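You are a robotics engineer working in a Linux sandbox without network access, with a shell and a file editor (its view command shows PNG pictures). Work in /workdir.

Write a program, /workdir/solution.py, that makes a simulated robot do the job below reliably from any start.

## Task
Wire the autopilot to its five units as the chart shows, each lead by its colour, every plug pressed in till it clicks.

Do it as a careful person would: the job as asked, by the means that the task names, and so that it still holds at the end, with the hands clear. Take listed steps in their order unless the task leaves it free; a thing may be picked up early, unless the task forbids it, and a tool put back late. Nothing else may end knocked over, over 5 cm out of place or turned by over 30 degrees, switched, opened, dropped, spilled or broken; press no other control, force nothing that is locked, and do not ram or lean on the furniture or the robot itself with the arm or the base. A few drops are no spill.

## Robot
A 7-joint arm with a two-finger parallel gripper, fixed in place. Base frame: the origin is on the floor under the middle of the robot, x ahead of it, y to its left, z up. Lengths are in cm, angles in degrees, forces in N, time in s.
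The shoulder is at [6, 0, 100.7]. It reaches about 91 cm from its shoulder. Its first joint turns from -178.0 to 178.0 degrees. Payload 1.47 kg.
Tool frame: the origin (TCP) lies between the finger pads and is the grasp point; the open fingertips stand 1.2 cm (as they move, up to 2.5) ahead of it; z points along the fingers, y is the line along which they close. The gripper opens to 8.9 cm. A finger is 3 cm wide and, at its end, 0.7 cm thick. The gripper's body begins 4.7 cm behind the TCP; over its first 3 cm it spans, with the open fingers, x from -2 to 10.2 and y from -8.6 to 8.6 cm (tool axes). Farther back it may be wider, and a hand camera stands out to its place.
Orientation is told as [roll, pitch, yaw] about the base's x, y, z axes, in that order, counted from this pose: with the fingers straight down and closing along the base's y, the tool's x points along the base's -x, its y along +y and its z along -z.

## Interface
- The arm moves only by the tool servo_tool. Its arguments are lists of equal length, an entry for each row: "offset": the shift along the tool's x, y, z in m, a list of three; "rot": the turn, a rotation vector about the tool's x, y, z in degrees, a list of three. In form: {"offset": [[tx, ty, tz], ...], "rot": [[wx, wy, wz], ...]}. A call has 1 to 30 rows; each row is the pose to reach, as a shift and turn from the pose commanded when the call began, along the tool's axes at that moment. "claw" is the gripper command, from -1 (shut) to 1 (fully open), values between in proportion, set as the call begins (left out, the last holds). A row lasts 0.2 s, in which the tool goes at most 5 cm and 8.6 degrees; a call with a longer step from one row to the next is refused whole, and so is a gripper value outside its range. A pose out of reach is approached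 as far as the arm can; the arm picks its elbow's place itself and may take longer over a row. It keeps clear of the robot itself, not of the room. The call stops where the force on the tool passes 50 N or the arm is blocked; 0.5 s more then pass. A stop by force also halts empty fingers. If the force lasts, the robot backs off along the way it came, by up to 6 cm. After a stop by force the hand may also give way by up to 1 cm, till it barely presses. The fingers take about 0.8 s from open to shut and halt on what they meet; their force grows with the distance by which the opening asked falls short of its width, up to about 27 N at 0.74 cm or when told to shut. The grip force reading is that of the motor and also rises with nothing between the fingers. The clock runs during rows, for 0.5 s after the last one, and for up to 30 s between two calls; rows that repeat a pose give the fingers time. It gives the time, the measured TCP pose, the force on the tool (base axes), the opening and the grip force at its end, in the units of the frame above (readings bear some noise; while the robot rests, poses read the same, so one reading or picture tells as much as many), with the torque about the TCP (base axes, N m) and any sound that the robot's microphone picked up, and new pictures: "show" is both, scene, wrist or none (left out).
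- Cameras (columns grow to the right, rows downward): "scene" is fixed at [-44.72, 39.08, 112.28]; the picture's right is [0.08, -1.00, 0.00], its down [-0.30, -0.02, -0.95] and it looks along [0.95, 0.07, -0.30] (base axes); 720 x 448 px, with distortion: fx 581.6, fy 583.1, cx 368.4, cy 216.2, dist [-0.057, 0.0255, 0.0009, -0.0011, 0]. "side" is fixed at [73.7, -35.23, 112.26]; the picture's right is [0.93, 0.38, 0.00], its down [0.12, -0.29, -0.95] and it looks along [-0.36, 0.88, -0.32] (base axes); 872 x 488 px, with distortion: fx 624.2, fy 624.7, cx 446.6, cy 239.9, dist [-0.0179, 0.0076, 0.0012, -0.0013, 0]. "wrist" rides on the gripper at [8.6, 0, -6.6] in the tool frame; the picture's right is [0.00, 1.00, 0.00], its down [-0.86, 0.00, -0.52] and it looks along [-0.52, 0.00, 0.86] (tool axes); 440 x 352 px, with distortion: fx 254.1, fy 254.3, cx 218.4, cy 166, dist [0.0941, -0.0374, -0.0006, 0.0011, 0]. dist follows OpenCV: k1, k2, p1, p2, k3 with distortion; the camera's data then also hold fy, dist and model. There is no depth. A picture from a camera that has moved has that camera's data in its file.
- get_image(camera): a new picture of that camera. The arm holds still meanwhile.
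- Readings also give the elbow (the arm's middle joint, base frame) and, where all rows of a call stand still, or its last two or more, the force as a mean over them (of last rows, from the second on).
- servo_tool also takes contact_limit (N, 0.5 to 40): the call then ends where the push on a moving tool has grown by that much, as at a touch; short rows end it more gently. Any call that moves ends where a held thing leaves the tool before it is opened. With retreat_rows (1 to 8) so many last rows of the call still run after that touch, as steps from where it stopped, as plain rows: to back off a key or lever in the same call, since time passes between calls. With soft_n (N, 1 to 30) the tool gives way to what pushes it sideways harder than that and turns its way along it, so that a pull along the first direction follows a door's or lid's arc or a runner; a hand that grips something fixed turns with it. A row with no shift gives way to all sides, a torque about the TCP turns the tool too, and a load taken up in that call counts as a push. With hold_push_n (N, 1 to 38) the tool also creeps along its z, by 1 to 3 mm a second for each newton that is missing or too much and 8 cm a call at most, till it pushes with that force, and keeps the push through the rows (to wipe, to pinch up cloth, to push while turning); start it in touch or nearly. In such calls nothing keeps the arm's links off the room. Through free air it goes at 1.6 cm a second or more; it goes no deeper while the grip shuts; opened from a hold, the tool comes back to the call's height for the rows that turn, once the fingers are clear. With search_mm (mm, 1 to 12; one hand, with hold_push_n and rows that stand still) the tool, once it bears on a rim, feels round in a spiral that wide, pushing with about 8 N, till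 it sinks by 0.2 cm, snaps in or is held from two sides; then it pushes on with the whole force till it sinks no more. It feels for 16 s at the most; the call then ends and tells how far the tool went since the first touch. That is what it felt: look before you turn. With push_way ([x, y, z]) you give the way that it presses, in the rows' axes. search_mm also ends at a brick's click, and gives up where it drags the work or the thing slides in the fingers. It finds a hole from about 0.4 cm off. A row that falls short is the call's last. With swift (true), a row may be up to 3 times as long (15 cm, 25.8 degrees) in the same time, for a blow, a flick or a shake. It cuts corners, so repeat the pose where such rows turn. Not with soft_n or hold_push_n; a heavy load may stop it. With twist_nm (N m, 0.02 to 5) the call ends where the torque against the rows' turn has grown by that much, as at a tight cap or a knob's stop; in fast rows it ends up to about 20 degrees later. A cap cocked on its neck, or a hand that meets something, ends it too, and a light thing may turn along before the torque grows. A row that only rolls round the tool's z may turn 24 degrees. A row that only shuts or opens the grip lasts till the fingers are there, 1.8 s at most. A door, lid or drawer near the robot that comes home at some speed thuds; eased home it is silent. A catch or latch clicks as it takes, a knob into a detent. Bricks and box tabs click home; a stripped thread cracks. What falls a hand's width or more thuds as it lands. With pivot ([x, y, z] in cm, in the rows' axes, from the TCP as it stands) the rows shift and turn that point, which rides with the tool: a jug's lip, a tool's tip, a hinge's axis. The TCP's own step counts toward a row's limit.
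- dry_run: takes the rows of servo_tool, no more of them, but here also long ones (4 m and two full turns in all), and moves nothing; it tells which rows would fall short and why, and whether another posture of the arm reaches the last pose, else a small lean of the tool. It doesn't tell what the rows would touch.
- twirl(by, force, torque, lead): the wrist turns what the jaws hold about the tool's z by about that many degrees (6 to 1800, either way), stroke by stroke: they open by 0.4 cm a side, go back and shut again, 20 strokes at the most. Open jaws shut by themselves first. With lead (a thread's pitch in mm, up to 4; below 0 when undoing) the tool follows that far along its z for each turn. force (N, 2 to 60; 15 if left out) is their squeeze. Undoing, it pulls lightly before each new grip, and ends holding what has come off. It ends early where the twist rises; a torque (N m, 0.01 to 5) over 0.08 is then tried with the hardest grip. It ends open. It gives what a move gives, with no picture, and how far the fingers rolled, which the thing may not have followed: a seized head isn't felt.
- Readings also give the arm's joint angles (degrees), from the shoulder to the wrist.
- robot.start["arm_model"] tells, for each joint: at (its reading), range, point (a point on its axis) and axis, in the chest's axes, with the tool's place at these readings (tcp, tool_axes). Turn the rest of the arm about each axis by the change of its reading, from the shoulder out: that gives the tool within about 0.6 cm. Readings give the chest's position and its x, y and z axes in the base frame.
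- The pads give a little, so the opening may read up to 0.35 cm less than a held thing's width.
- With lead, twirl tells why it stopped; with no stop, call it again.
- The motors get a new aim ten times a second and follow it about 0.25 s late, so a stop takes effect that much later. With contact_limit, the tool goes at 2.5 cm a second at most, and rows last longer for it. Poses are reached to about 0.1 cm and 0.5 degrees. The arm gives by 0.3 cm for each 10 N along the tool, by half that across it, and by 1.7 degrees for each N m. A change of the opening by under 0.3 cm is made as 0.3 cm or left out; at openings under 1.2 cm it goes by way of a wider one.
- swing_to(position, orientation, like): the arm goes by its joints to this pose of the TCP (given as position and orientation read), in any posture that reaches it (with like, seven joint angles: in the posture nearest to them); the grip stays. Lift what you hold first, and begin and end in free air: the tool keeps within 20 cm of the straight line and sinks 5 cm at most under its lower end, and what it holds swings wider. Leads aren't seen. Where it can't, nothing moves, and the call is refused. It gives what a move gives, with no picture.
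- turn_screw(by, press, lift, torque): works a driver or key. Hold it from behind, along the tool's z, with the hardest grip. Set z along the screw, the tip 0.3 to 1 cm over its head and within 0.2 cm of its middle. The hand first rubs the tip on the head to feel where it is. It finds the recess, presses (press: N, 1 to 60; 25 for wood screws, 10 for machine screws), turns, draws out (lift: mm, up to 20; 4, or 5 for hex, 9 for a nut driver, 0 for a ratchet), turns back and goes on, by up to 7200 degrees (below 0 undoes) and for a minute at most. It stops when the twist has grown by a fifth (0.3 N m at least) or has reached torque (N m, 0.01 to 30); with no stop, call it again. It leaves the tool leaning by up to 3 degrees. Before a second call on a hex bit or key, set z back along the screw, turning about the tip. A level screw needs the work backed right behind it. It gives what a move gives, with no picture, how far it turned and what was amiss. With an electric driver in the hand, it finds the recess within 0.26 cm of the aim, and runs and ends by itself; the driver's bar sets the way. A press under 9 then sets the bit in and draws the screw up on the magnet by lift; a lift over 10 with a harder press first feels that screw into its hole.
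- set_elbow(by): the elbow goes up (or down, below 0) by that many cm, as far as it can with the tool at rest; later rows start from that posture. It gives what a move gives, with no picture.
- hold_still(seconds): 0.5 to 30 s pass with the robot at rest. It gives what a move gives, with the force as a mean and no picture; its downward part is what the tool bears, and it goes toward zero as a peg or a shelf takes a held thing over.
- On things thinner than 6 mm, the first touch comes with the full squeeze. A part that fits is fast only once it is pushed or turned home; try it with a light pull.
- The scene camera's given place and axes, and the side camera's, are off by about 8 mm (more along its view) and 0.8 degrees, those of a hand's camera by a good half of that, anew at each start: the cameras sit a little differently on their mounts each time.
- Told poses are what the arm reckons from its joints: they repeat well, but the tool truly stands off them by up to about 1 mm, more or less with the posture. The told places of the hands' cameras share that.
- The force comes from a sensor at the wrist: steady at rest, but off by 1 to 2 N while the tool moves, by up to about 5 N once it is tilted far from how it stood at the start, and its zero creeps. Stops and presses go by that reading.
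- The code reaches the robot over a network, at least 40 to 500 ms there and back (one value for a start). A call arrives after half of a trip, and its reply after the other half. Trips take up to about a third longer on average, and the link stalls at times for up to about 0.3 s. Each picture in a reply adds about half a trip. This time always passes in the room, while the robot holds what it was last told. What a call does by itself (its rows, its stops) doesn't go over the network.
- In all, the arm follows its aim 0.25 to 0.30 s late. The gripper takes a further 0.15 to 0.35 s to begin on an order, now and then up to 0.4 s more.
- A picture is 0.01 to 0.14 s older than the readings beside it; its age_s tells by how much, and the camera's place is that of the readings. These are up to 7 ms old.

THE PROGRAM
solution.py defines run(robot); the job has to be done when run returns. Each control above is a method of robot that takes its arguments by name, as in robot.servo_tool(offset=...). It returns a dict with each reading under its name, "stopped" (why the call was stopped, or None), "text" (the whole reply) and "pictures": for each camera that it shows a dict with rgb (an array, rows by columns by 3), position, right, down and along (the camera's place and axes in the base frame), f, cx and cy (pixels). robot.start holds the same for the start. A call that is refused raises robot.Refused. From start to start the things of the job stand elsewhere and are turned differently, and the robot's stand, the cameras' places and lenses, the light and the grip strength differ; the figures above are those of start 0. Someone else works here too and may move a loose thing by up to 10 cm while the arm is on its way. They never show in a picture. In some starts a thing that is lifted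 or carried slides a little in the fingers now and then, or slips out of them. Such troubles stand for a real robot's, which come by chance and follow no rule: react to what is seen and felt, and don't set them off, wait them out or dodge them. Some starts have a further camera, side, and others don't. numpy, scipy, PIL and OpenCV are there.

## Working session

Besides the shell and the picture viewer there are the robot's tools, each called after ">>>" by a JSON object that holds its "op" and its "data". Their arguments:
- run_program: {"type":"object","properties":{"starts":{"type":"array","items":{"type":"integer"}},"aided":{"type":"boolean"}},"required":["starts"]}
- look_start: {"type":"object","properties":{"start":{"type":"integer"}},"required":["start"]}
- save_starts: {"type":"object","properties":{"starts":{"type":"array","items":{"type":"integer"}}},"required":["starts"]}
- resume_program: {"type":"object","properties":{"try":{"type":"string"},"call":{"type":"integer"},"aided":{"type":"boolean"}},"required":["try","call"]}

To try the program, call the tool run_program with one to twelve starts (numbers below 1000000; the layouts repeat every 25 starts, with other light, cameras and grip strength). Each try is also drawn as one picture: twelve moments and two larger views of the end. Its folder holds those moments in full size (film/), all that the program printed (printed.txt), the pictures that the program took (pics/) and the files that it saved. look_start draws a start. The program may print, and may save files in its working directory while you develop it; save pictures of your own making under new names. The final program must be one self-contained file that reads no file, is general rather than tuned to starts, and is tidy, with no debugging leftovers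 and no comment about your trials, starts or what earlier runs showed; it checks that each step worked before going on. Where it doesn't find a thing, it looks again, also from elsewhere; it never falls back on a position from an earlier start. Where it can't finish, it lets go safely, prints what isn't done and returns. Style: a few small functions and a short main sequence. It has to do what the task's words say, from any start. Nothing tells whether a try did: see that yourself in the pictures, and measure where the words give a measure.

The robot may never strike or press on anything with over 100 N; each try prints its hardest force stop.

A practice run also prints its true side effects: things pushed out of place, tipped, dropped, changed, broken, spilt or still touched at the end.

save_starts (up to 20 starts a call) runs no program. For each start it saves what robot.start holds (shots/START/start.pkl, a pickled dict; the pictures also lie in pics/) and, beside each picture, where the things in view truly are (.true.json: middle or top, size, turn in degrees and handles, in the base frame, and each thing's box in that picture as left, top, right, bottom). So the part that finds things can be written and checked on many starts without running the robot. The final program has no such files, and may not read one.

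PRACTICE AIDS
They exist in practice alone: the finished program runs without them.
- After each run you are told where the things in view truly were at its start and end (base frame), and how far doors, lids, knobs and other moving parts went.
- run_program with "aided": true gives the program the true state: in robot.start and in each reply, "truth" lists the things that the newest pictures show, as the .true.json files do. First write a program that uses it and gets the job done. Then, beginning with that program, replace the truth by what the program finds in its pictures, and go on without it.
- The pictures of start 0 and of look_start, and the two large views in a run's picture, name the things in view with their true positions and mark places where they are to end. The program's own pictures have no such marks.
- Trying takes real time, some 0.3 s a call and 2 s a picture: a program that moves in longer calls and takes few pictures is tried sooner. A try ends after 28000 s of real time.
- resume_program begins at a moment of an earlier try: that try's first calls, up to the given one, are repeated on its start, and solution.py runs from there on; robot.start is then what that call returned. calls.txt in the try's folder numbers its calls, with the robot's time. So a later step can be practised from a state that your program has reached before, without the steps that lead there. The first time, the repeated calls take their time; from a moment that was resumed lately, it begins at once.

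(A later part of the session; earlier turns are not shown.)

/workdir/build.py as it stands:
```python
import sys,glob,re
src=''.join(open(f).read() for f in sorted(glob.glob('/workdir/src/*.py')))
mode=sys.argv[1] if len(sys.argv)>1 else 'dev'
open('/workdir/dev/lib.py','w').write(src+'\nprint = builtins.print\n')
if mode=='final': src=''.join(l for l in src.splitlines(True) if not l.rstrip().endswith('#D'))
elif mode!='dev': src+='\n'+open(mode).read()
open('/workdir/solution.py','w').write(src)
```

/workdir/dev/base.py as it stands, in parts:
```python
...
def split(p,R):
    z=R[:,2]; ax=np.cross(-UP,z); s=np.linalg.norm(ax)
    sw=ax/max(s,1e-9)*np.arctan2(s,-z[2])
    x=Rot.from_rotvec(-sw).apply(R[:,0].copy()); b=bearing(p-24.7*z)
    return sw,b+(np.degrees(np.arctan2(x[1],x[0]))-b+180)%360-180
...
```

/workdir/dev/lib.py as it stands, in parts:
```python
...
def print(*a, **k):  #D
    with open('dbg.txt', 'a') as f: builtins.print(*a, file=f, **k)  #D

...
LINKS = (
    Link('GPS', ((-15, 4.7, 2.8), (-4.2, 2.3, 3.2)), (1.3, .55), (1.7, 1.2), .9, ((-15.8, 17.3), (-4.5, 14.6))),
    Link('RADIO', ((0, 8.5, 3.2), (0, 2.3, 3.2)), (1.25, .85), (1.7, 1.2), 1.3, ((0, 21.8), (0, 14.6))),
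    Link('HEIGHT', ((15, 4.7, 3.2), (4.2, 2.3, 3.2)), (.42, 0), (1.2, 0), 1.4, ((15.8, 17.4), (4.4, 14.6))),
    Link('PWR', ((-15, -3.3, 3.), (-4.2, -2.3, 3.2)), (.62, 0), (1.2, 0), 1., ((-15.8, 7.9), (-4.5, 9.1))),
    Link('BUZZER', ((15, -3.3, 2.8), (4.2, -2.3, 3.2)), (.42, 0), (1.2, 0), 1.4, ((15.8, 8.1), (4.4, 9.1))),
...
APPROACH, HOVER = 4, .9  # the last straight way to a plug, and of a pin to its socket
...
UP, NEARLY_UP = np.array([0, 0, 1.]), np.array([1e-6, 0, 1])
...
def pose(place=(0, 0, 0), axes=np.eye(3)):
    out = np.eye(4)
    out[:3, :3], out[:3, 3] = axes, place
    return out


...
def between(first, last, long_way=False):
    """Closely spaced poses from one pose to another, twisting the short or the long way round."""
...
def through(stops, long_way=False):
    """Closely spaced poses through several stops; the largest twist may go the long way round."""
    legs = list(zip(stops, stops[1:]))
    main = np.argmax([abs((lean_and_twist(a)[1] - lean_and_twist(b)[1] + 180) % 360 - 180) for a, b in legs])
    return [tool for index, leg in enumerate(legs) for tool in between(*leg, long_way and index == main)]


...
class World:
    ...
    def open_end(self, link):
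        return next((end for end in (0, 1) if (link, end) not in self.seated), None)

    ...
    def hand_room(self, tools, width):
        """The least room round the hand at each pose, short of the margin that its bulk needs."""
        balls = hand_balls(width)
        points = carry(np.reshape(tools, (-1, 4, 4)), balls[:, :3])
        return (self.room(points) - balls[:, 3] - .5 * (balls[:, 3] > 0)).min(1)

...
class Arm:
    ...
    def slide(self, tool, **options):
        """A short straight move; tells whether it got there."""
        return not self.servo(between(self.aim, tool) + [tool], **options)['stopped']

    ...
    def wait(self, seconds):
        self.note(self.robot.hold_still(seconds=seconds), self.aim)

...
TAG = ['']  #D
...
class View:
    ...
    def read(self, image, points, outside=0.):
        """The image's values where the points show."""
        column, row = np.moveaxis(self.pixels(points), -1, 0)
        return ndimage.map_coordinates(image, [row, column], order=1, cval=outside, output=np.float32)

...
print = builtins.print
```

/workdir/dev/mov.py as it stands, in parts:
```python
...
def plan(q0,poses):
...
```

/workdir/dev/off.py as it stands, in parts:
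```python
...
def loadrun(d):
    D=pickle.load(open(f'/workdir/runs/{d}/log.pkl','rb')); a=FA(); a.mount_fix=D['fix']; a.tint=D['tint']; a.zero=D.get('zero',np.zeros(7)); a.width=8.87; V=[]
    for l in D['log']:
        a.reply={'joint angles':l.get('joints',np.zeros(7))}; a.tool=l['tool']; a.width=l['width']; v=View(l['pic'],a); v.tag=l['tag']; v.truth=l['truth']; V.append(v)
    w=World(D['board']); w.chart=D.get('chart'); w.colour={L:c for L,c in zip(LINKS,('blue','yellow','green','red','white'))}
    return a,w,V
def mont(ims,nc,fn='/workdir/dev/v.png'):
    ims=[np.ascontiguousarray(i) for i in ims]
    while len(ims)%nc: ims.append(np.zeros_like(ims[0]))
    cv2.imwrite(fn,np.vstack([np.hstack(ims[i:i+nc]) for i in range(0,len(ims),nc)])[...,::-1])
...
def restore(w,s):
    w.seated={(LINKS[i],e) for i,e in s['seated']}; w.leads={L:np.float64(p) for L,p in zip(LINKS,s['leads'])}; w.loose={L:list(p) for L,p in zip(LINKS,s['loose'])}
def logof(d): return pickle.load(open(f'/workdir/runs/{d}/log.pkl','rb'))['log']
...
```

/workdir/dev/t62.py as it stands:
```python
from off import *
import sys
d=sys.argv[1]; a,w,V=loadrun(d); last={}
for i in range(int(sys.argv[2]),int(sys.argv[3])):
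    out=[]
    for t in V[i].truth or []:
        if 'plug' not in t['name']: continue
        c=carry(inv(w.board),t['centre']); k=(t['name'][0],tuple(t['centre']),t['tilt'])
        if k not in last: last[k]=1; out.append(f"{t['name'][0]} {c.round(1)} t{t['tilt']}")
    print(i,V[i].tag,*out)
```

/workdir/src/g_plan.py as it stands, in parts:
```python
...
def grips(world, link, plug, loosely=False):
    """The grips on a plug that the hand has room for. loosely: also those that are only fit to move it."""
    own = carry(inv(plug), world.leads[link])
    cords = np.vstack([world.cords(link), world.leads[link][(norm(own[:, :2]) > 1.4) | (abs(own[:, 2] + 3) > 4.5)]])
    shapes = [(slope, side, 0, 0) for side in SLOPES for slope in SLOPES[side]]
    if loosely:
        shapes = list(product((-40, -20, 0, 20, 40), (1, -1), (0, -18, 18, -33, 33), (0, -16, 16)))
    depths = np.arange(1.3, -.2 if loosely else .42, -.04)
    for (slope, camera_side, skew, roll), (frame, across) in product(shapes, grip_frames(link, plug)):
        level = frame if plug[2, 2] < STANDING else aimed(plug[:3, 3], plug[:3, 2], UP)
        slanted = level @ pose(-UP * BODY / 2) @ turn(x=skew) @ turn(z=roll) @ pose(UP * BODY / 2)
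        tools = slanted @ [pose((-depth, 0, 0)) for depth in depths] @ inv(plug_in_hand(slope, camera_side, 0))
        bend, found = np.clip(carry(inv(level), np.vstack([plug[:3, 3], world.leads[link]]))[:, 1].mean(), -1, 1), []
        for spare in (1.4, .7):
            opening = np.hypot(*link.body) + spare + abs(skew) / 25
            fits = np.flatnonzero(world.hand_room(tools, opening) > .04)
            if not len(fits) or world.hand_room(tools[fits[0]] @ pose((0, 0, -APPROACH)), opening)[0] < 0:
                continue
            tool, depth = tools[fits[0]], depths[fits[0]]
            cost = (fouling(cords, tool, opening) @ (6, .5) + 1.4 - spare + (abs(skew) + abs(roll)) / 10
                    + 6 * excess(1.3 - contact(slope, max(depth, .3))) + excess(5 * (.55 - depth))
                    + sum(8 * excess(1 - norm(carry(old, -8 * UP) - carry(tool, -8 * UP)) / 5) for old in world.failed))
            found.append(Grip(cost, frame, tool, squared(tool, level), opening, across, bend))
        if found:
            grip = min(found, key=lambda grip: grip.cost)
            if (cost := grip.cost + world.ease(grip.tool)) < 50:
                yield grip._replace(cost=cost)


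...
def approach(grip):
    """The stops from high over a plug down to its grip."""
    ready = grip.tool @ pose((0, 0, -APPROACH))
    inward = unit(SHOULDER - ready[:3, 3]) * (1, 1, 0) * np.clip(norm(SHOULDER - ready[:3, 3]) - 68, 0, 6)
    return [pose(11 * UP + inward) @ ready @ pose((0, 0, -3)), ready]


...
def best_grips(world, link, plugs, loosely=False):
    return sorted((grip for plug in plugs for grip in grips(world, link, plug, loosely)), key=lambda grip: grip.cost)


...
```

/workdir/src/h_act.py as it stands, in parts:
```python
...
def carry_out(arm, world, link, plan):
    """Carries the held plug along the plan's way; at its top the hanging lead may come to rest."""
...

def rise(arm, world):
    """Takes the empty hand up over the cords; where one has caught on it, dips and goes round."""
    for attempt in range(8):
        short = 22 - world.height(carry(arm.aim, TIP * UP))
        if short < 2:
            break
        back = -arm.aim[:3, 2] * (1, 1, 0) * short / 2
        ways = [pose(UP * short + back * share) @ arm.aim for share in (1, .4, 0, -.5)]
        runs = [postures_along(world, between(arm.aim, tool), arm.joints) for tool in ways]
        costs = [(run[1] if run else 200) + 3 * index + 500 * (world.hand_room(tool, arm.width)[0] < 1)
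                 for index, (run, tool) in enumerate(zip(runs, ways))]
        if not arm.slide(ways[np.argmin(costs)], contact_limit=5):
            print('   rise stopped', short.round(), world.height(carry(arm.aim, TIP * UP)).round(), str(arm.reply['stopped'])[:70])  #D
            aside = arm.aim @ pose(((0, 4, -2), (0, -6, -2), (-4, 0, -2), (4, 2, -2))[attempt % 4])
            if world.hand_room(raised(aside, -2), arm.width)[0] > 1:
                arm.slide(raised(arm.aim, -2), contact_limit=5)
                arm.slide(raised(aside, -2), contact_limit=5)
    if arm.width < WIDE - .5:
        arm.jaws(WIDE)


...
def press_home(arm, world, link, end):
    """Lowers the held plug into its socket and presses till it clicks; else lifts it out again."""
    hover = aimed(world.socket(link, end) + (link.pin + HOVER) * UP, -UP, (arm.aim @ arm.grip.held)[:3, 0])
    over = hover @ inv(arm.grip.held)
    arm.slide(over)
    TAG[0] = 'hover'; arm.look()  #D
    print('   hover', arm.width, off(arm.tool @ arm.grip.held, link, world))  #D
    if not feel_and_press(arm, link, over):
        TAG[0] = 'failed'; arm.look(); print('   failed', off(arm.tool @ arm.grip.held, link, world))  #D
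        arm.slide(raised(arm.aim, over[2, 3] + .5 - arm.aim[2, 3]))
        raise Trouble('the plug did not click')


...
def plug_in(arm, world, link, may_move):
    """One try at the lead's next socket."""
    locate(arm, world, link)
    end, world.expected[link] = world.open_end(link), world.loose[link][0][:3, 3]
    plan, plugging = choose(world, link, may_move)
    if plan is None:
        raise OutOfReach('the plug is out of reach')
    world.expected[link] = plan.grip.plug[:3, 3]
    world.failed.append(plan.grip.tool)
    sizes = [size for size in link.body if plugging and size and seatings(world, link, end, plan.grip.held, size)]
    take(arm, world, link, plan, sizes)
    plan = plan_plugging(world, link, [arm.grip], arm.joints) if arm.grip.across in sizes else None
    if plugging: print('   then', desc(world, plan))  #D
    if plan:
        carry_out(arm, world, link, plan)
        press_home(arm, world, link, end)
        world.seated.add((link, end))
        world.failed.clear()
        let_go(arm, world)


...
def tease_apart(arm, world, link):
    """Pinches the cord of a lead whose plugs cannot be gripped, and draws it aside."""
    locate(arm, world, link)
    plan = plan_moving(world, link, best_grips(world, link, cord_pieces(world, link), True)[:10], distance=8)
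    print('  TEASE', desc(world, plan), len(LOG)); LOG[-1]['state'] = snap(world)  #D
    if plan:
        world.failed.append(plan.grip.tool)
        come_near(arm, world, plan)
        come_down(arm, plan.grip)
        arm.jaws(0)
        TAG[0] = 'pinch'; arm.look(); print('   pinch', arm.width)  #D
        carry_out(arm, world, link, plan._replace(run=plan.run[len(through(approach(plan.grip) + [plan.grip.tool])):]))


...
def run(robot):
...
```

```bash
cd /workdir && sed -n 3,16p runs/054_start306/dbg.txt | cut -c1-170; echo; grep -E "^yellow|blocked|UNPLUG|put|TEASE|grip missed" runs/054_start311/dbg.txt | cut -c1-175 | head -60
```

```text
yellow 0 plan none move c11 g3 a-20A b-1 w1.7 at[-27  12] y-19 dip-0 roll0 rest[-24   1] y61 t 118.8 n 26
   ready 0.96 0.99 [ 0.   -0.01  0.04] true[-0.01 -0.05  0.11] tilt 90 vs 90
   grip 1.68
   put c10 g3 a-20A b-1 w1.7 at[-26  12] y-19 dip-0 roll0 rest[-24   1] y61
   FORCE  at 50 N (the  157.3 [-25.   0.   4.]
   HEARD thud 171.9
yellow 0 plan c26 g5 a35A b-1 w1.7 at[-20   4] y49 dip-6 roll-5 rest[0 0] y-80 move none t 186.8 n 31
   ready 0.93 0.98 [ 0.   -0.1  -0.01] true[-0.01  0.05  0.2 ] tilt 96 vs 97
   grip 1.72
   then c26 g5 a35A b-1 w1.7 at[-20   4] y52 dip-7 roll-4 rest[0 0] y96
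   felt [ 0.2  -0.41]
   press 22 False [-0.08 -0.13 -0.32] -0.37
   press 25 True [-0.3  -0.39 -1.01] 0.32
yellow 1 plan c20 g5 a23A b0 w1.7 at[-4  1] y-105 dip0 roll-0 move none t 297.1 n 36

yellow 0 plan c25 g4 a55B b-1 w1.7 at[-23   9] y28 dip-0 roll0 rest[ 0 -1] y57 move none t 125.7 n 26
   put c10 g4 a55B b-1 w1.7 at[-23   9] y28 dip-0 roll0 rest[-31  13] y83
yellow 0 plan c55 g36 a28A b0 w1.2 at[-30   9] y16 dip1 roll-28 rest[ 0 -1] y-131 move c33 g27 a-20B b0 w1.2 at[-30   9] y16 dip1 roll-28 rest[-23   3] y96 t 276.7 n 32
   put c32 g27 a-20B b0 w1.2 at[-30   9] y17 dip0 roll-28 rest[-23   3] y97
yellow 0 plan c36 g15 a28A b0 w1.2 at[-23   2] y83 dip-0 roll-0 rest[ 0 -1] y-131 move none t 354.1 n 37
   put c21 g15 a28A b0 w1.2 at[-23   2] y79 dip-0 roll-0 rest[-25  13] y109
yellow 0 plan c17 g3 a55B b1 w1.2 at[-25  13] y87 dip20 roll-15 rest[-2  0] y175 move none t 457.1 n 43
yellow 1 plan c10 g1 a60B b-1 w1.7 at[ 0 -7] y-77 dip34 roll15 move none t 570.6 n 48
   blocked [-0.03  0.01 -1.28]
yellow 1 plan c18 g9 a60B b-1 w1.7 at[ 0 -7] y-78 dip34 roll16 move none t 626.3 n 54
   blocked [ 0.09 -0.01 -1.35]
yellow 1 plan c22 g11 a45B b-1 w1.7 at[ 1 -7] y-77 dip34 roll19 move none t 684.5 n 60
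   blocked [ 0.01 -0.1  -0.67]
  UNPLUG yellow 0
yellow 0 plan c12 g0 a60B b1 w1.2 at[0 8] y0 dip90 roll0 rest[ 0 -1] y-161 move none t 718.4 n 62
yellow 1 plan c11 g2 a60B b-1 w1.7 at[ 1 -7] y-77 dip34 roll27 move none t 801.7 n 66
   blocked [ 0.   -0.05 -1.29]
yellow 1 plan c18 g9 a60B b-1 w1.7 at[ 1 -7] y-78 dip33 roll33 move none t 859.7 n 72
   blocked [ 0.03 -0.01 -1.38]
yellow 1 plan c25 g16 a60B b-1 w1.7 at[ 1 -7] y-78 dip32 roll33 move none t 917.8 n 78
   blocked [ 0.04 -0.02 -1.39]
  UNPLUG yellow 0
yellow 0 plan c27 g14 a43A b1 w1.2 at[0 8] y0 dip90 roll0 rest[ 0 -1] y176 move none t 956.5 n 80
yellow 1 plan c11 g2 a60B b-1 w1.7 at[ 1 -7] y-78 dip32 roll34 move none t 1045.9 n 84
   blocked [ 0.01 -0.03 -1.16]
yellow 1 plan c18 g9 a60B b-1 w1.7 at[ 1 -7] y-78 dip32 roll32 move none t 1100.2 n 90
   blocked [-0.02  0.01 -1.5 ]
yellow 1 plan c22 g11 a45B b-1 w1.7 at[ 0 -7] y-79 dip32 roll34 move none t 1156.6 n 96
   blocked [-0.14  0.02 -0.76]
  UNPLUG yellow 0
yellow 0 plan c14 g1 a45B b1 w1.2 at[0 8] y0 dip90 roll0 rest[ 0 -1] y-28 move none t 1194.8 n 98
yellow 1 plan c10 g0 a60B b-1 w1.7 at[ 0 -7] y-83 dip33 roll24 move none t 1277.1 n 102
   blocked [-0.03 -0.03 -1.57]
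  TROUBLE the grip missed the plug t 1534.7
HEIGHT: the grip missed the plug
  TROUBLE the grip missed the plug t 1599.1
HEIGHT: the grip missed the plug
  TEASE c13 g7 a-0A b1 w1.2 at[30 11] y148 dip-1 roll-0 rest[24  5] y93 124
   put c7 g2 a60B b-1 w1.2 at[27 14] y94 dip-0 roll-0 rest[29 12] y94
   put none
   put c10 g5 a35A b-1 w1.2 at[5 2] y-123 dip16 roll0 rest[34  5] y-0
   blocked [ 0.01  0.17 -0.65]
   put c2 g0 a-0A b1 w1.2 at[30  5] y-5 dip0 roll0 rest[33  3] y20
yellow 1 plan c14 g3 a50B b-1 w1.7 at[ 0 -7] y-80 dip33 roll19 move none t 3365.3 n 228
   blocked [ 0.02  0.03 -1.02]
yellow 1 plan c22 g12 a50B b-1 w1.7 at[ 0 -7] y-80 dip34 roll14 move none t 3417.7 n 234
  TROUBLE the grip missed the plug t 3450.0
RADIO: the grip missed the plug
yellow 1 plan c31 g19 a50B b-1 w1.7 at[ 0 -8] y-77 dip30 roll18 move none t 3486.6 n 239
```

```bash
cd /workdir/dev && cat > t65.py <<'E'
from off import *
import sys
a,w,V=loadrun(sys.argv[1]); ims=[]
for i in map(int,sys.argv[2:]):
    print(i,V[i].tag); ims.append(V[i].rgb)
mont(ims,3)
E
python3 t65.py 054_start311 45 46 47 48 49 50; python3 t62.py 054_start311 44 56;  python3 t62.py 054_start306 18 32
```

```text
45 locate
46 locate
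47 locate
48 ready
49 blocked
50 locate
44 locate r [-28.5  -7.1   0.6] t90 r [-29.6  -2.8   0.6] t90 b [-29.4   1.7   0.6] t90 b [-29.3   5.9   0.6] t90 y [-0.1  8.5  4. ] t2 y [ 0.3 -6.8  1.9] t58 g [23.9 14.6  0.6] t90 g [26.2 18.4  0.6] t90 w [23.4 -5.   0.6] t90 w [25.5 -1.2  0.6] t90
45 locate
46 locate
47 locate
48 ready
49 blocked
50 locate
51 locate
52 locate
53 locate
54 ready
55 blocked
18 first r [-26.5  -8.7   0.6] t90 r [-26.7  -4.4   0.6] t90 b [-25.1   1.4   0.6] t90 b [-25.    5.8   0.6] t90 y [-27.   12.1   0.6] t90 y [-25.5  16.2   0.6] t90 g [27.2  7.9  0.6] t90 g [27.6 12.3  0.6] t90 w [26.6 -8.   0.6] t90 w [25.8 -3.8  0.6] t90
19 first
20 first
21 first
22 first
23 first
24 first
25 first
26 ready
27 locate y [-20.2   4.    1.1] t96 y [-25.7  14.    0.6] t90
28 locate
29 locate
30 locate
31 ready
```

View /workdir/dev/v.png

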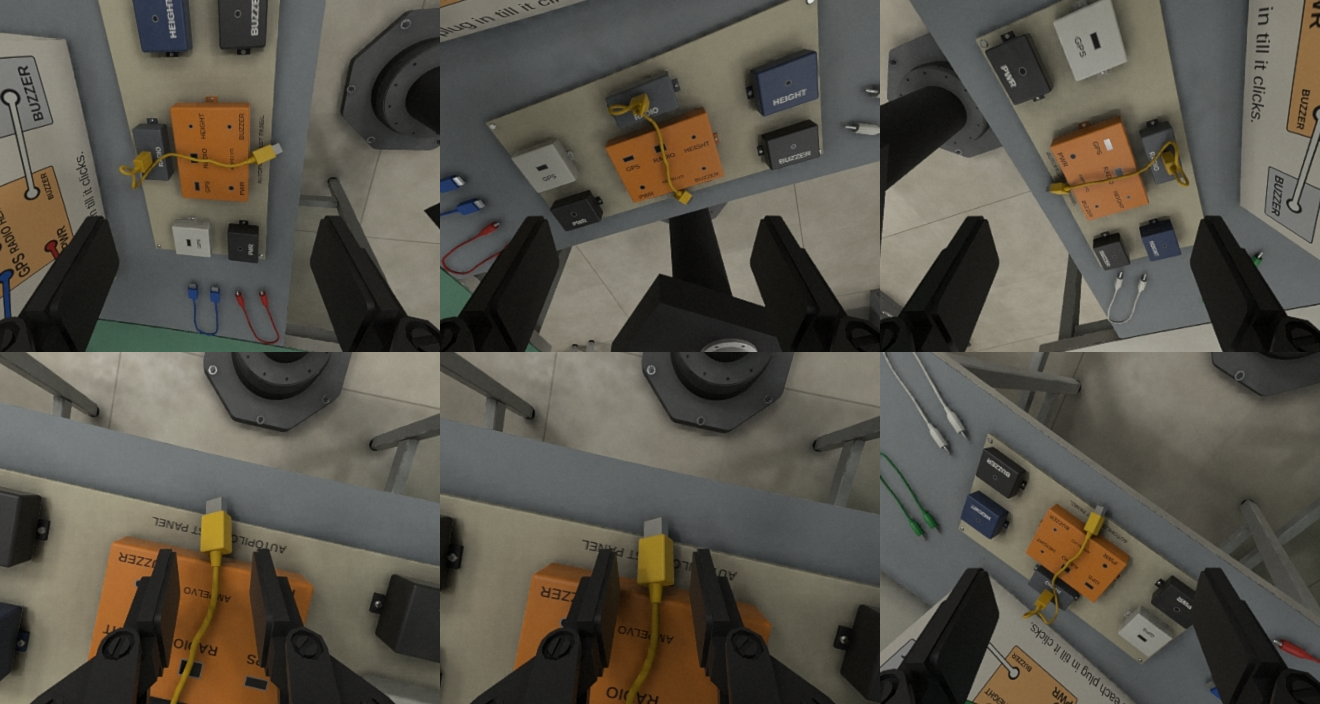

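```bash
cd /workdir/dev && cat > t66.py <<'E'
from off import *
a,w,V=loadrun('054_start311'); LG=logof('054_start311')
for i in (49,55,61):
    restore(w,[l['state'] for l in LG[:i] if 'state' in l][-1]); t=LG[i]['tool']
    print(LG[i]['tag'],w.hand_room(np.array([t@pose((0,0,d)) for d in np.arange(-.6,1.6,.2)]),3.3))
E
python3 t66.py; grep -A8 -m1 "^white 1" ../runs/054_start319/dbg.txt | cut -c1-150;  grep -A8 -m1 "^white 1" ../runs/052_start319/dbg.txt | cut -c1-150
cat > t67.py <<'E'
import glob,re,numpy as np
ok=[];bad=[]
for f in glob.glob('/workdir/runs/04[5-9]*/dbg.txt')+glob.glob('/workdir/runs/05*/dbg.txt'):
    L=open(f).read().split('\n'); last=None
    for i,l in enumerate(L):
        if l.startswith('   felt'): last=np.array([float(x) for x in re.findall(r'-?\d*\.\d*',l)])
        if l.startswith('   press') and 'True' in l and last is not None: ok.append(last); last=None
        if 'TROUBLE the plug did not' in l and last is not None: bad.append(last); last=None
print(len(ok),len(bad),np.bincount([len(h) for h in ok]))
for h in ok:
    if len(h)>3:
        tops=[h[max(0,k-3):k+1].max() for k in range(len(h))]
        if h[0]-min(tops)>.15: print('ok',h)
for h in bad: print('bad',len(h),h[:7])
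E
python3 t67.py | cut -c1-130
```

```text
blocked [ 0.52  0.34  0.16 -0.02 -0.11 -0.02  0.06 -0.02 -0.11 -0.02  0.06]
blocked [ 0.55  0.37  0.19  0.01 -0.11 -0.02  0.06  0.01 -0.11 -0.02  0.06]
blocked [ 0.61  0.42  0.22  0.02 -0.12 -0.08 -0.04 -0.   -0.12 -0.08 -0.04]
white 1 plan c7 g0 a14A b1 w1.2 at[35  3] y-10 dip0 roll0 move none t 1065.8 n 77
   ready 0.85 0.89 [-0.   -0.02 -0.  ] true[-0.04 -0.01 -0.01] tilt 90 vs 90
   grip 1.12
   then c7 g0 a14A b1 w1.2 at[35  3] y-10 dip0 roll0
   wind 125.0 [-32. 125.] 19.0
   felt [-0.07 -0.21]
   press 22 False [-0.06 -0.11 -1.11] -0.15
   press 25 False [-0.06 -0.18 -1.22] -0.04
   felt [-0.07 -0.21 -0.21 -0.21 -0.21 -0.2  -0.17 -0.21 -0.95]
white 1 plan c8 g1 a14A b1 w1.2 at[35  3] y-9 dip0 roll0 move none t 1039.1 n 88
   ready 0.85 0.9 [-0.   -0.05 -0.06] true[-0.04  0.08  0.1 ] tilt 90 vs 90
   grip 1.12 [-0.04 -0.05 -0.04] true[-0.04  0.04  0.1 ] tilt 90 vs 90
   then c7 g1 a14A b1 w1.2 at[35  3] y-8 dip0 roll0
   wind 125.0 [-30. 125.] 19.0
   hover 1.12 true[-0.04 -0.06  0.05] tilt 3 vs 0
   felt [ 0.04 -0.37]
   press 22 False [-0.09 -0.28 -1.04] 0.05
   felt [ 0.04 -0.37 -0.37 -0.37 -0.37 -0.11 -0.09 -0.13 -0.72]
529 40 [  0   0 440  22   8  15  10  19   3   2   4   1   0   2   0   0   0   3]
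ok [-0.08 -0.18 -0.12 -0.56 -0.56 -0.56 -0.56 -1.11]
ok [ 0.32  0.32  0.11  0.11  0.11  0.11 -0.21]
ok [ 0.27  0.11  0.11  0.11  0.11  0.1   0.19  0.21  0.21 -0.5 ]
ok [ 0.14 -0.01 -0.01 -0.01 -0.01  0.15  0.09  0.  ]
ok [ 0.27  0.32  0.32  0.24 -0.02 -0.02 -0.02 -0.02  0.   -0.72]
ok [ 0.27  0.28 -0.01 -0.01 -0.01 -0.01 -0.44]
ok [ 0.04 -0.37 -0.37 -0.37 -0.37 -0.11 -0.09 -0.13 -0.72]
ok [-0.12 -0.29 -0.29 -0.29 -0.29 -0.35 -0.38 -0.2  -0.14 -0.2  -0.5 ]
bad 23 [ 0.58 -0.15 -0.15 -0.15 -0.15  0.15  0.15]
bad 20 [ 0.24  0.21  0.14  0.1   0.03 -0.1  -0.16]
bad 1 [0.81]
bad 20 [0.23 0.24 0.23 0.24 0.23 0.22 0.23]
bad 2 [ 0.06 -1.13]
bad 13 [0.54 0.49 0.46 0.43 0.36 0.23 0.14]
bad 20 [0.23 0.24 0.21 0.2  0.19 0.21 0.19]
bad 9 [-0.03 -0.83 -0.83 -0.83 -0.83  0.14  0.06]
bad 2 [0.54 0.35]
bad 23 [-0.1  -0.09 -0.11 -0.08 -0.1  -0.11 -0.1 ]
bad 12 [0.26 0.04 0.04 0.04 0.04 0.11 0.12]
bad 11 [-0.46 -0.51 -0.63 -0.63 -0.63 -0.63 -1.77]
bad 20 [-0.4  -0.16 -0.13 -0.15 -0.15 -0.15 -0.18]
bad 6 [ 0.01 -0.73 -0.73 -0.73 -0.73 -0.74]
bad 10 [ 0.23  0.04  0.04  0.04  0.04 -0.    0.16]
bad 23 [-0.14 -0.24 -0.18 -0.17 -0.22 -0.25 -0.2 ]
bad 1 [-0.7]
bad 2 [-0.03 -0.17]
bad 19 [-0.06 -0.1  -0.09 -0.07 -0.08 -0.09 -0.53]
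bad 23 [ 0.07 -0.41 -0.41 -0.41 -0.41 -0.37 -0.41]
bad 2 [ 0.04 -0.06]
bad 20 [ 0.35  0.32  0.23  0.17  0.09  0.02 -0.  ]
bad 23 [-0.03 -0.09 -0.11 -0.05 -0.08 -0.05 -0.08]
bad 1 [-0.71]
bad 20 [0.05 0.03 0.05 0.04 0.04 0.04 0.06]
bad 13 [ 0.09  0.07  0.05 -0.   -0.05 -0.05 -0.05]
bad 2 [ 0.03 -0.11]
bad 7 [ 0.36 -0.   -0.   -0.   -0.    0.24  0.02]
bad 20 [0.36 0.36 0.34 0.34 0.34 0.33 0.32]
bad 20 [ 0.03 -0.02  0.02  0.05  0.01 -0.24 -0.29]
bad 23 [0.11 0.11 0.13 0.11 0.11 0.11 0.04]
bad 8 [-0.53 -0.56 -0.79 -1.03 -1.03 -1.03 -1.03]
bad 6 [0.26 0.25 0.27 0.22 0.2  0.06]
bad 1 [1.03]
bad 17 [-0.03 -0.49 -0.49 -0.49 -0.49 -0.28 -0.33]
bad 20 [0.31 0.3  0.3  0.28 0.25 0.22 0.23]
bad 4 [ 0.17  0.12  0.06 -0.66]
bad 20 [ 0.16  0.11  0.07  0.02  0.02 -0.01 -0.03]
bad 15 [-0.05 -0.08 -0.15 -0.22 -0.32 -0.42 -0.55]
bad 22 [-0.09 -0.14 -0.09 -0.08 -0.07 -0.07 -0.52]
```

```bash
cd /workdir && python3 - <<'E'
def sub(f,a,b):
    s=open(f).read(); assert s.count(a)==1,(f,a,s.count(a)); open(f,'w').write(s.replace(a,b))
f='src/g_plan.py'
sub(f,"""            if not len(fits) or world.hand_room(tools[fits[0]] @ pose((0, 0, -APPROACH)), opening)[0] < 0:
                continue
            tool, depth = tools[fits[0]], depths[fits[0]]
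""","""            fit = next((i for i in fits[::2] if world.hand_room(tools[i] @ way_in, opening).min() > .02), None)
            if fit is None:
                continue
            tool, depth = tools[fit], depths[fit]
""")
sub(f,"""    depths = np.arange(1.3, -.2 if loosely else .42, -.04)
""","""    depths = np.arange(1.3, -.2 if loosely else .42, -.04)
    way_in = np.array([pose(-back * UP) for back in np.linspace(.3, APPROACH, 12)])
""")
f='src/h_act.py'
sub(f,'''def rise(arm, world):
''','''def lay_down(arm, world, link, plan):
    """Carries what is held to over its resting place and lowers it by feel."""
    carry_out(arm, world, link, plan._replace(run=plan.run[:-len(between(*plan.stops[-2:]))]))
    arm.slide(plan.stops[-1], contact_limit=8)
    print('   laid', arm.tool[:3, 3] - plan.stops[-1][:3, 3])  #D


def rise(arm, world):
''')
sub(f,"""    if plan:
        carry_out(arm, world, link, plan)
    elif""","""    if plan:
        lay_down(arm, world, link, plan)
    elif""")
sub(f,"        carry_out(arm, world, link, plan._replace(run=plan.run[len(through(approach(plan.grip) + [plan.grip.tool])):]))",
"        lay_down(arm, world, link, plan._replace(run=plan.run[len(through(approach(plan.grip) + [plan.grip.tool])):]))")
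sub(f,"""    arm.slide(over)
    TAG[0] = 'hover'""","""    arm.slide(over)
    arm.wait(2)
    TAG[0] = 'hover'""")
E
python3 build.py; cd dev; cat > t68.py <<'E'
from off import *
import time
for d,n in (('054_start311',12),('054_start304',14)):
  a,w,V=loadrun(d); LG=logof(d); S=[l['state'] for l in LG if 'state' in l][:n]
  for s in S:
    restore(w,s); L=next(L for L in sorted(LINKS,key=lambda link: abs(link.sockets[1][0]) - link.sockets[1][1]) if w.open_end(L) is not None)
    t=time.time(); G=best_grips(w,L,w.loose[L]); t1=time.time()-t; G2=best_grips(w,L,w.loose[L],True)
    print(w.colour[L],w.open_end(L),len(G),[round(g.cost) for g in G[:4]],len(G2),[round(g.cost) for g in G2[:3]],f'{t1:.1f} {time.time()-t-t1:.1f}s')
E
python3 t68.py
```

```text
yellow 0 20 [1, 2, 2, 3] 213 [1, 1, 2] 0.4 4.1s
yellow 0 6 [34, 35, 35, 36] 65 [17, 17, 24] 0.2 3.3s
yellow 0 10 [15, 15, 16, 16] 136 [10, 10, 14] 0.2 3.4s
yellow 0 10 [1, 1, 1, 2] 82 [1, 1, 2] 0.2 2.7s
yellow 1 2 [2, 4] 93 [1, 3, 3] 0.1 1.7s
yellow 1 2 [3, 4] 96 [1, 3, 3] 0.1 1.8s
yellow 1 2 [3, 4] 98 [1, 3, 3] 0.1 1.8s
yellow 0 23 [0, 0, 0, 0] 24 [1, 2, 2] 0.3 4.3s
yellow 1 1 [4] 96 [1, 3, 3] 0.1 1.8s
yellow 1 2 [3, 4] 100 [1, 3, 3] 0.1 1.7s
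yellow 1 1 [3] 98 [1, 3, 3] 0.1 1.7s
yellow 0 23 [14, 14, 14, 14] 20 [13, 13, 14] 0.3 4.4s
yellow 0 3 [2, 4, 8] 145 [1, 1, 3] 0.3 4.4s
yellow 0 19 [1, 3, 3, 4] 175 [2, 2, 3] 0.2 3.9s
yellow 1 4 [2, 3, 5, 7] 127 [2, 2, 4] 0.1 1.9s
blue 0 18 [2, 2, 3, 3] 254 [2, 2, 2] 0.2 4.3s
blue 1 9 [5, 6, 8, 8] 90 [5, 5, 7] 0.1 2.2s
green 0 3 [0, 3, 7] 134 [0, 0, 2] 0.2 4.1s
green 1 8 [0, 2, 4, 4] 104 [0, 0, 2] 0.1 2.5s
red 0 20 [0, 1, 2, 2] 276 [0, 0, 1] 0.3 5.3s
red 1 9 [0, 0, 0, 0] 103 [0, 0, 0] 0.1 2.5s
white 0 16 [0, 0, 2, 2] 248 [0, 0, 0] 0.3 5.8s
white 1 0 [] 104 [0, 0, 2] 0.1 3.0s
white 1 1 [0] 105 [0, 0, 2] 0.1 3.0s
white 1 1 [1] 101 [1, 1, 2] 0.1 3.0s
white 1 2 [0, 3] 86 [0, 0, 2] 0.1 2.9s
```

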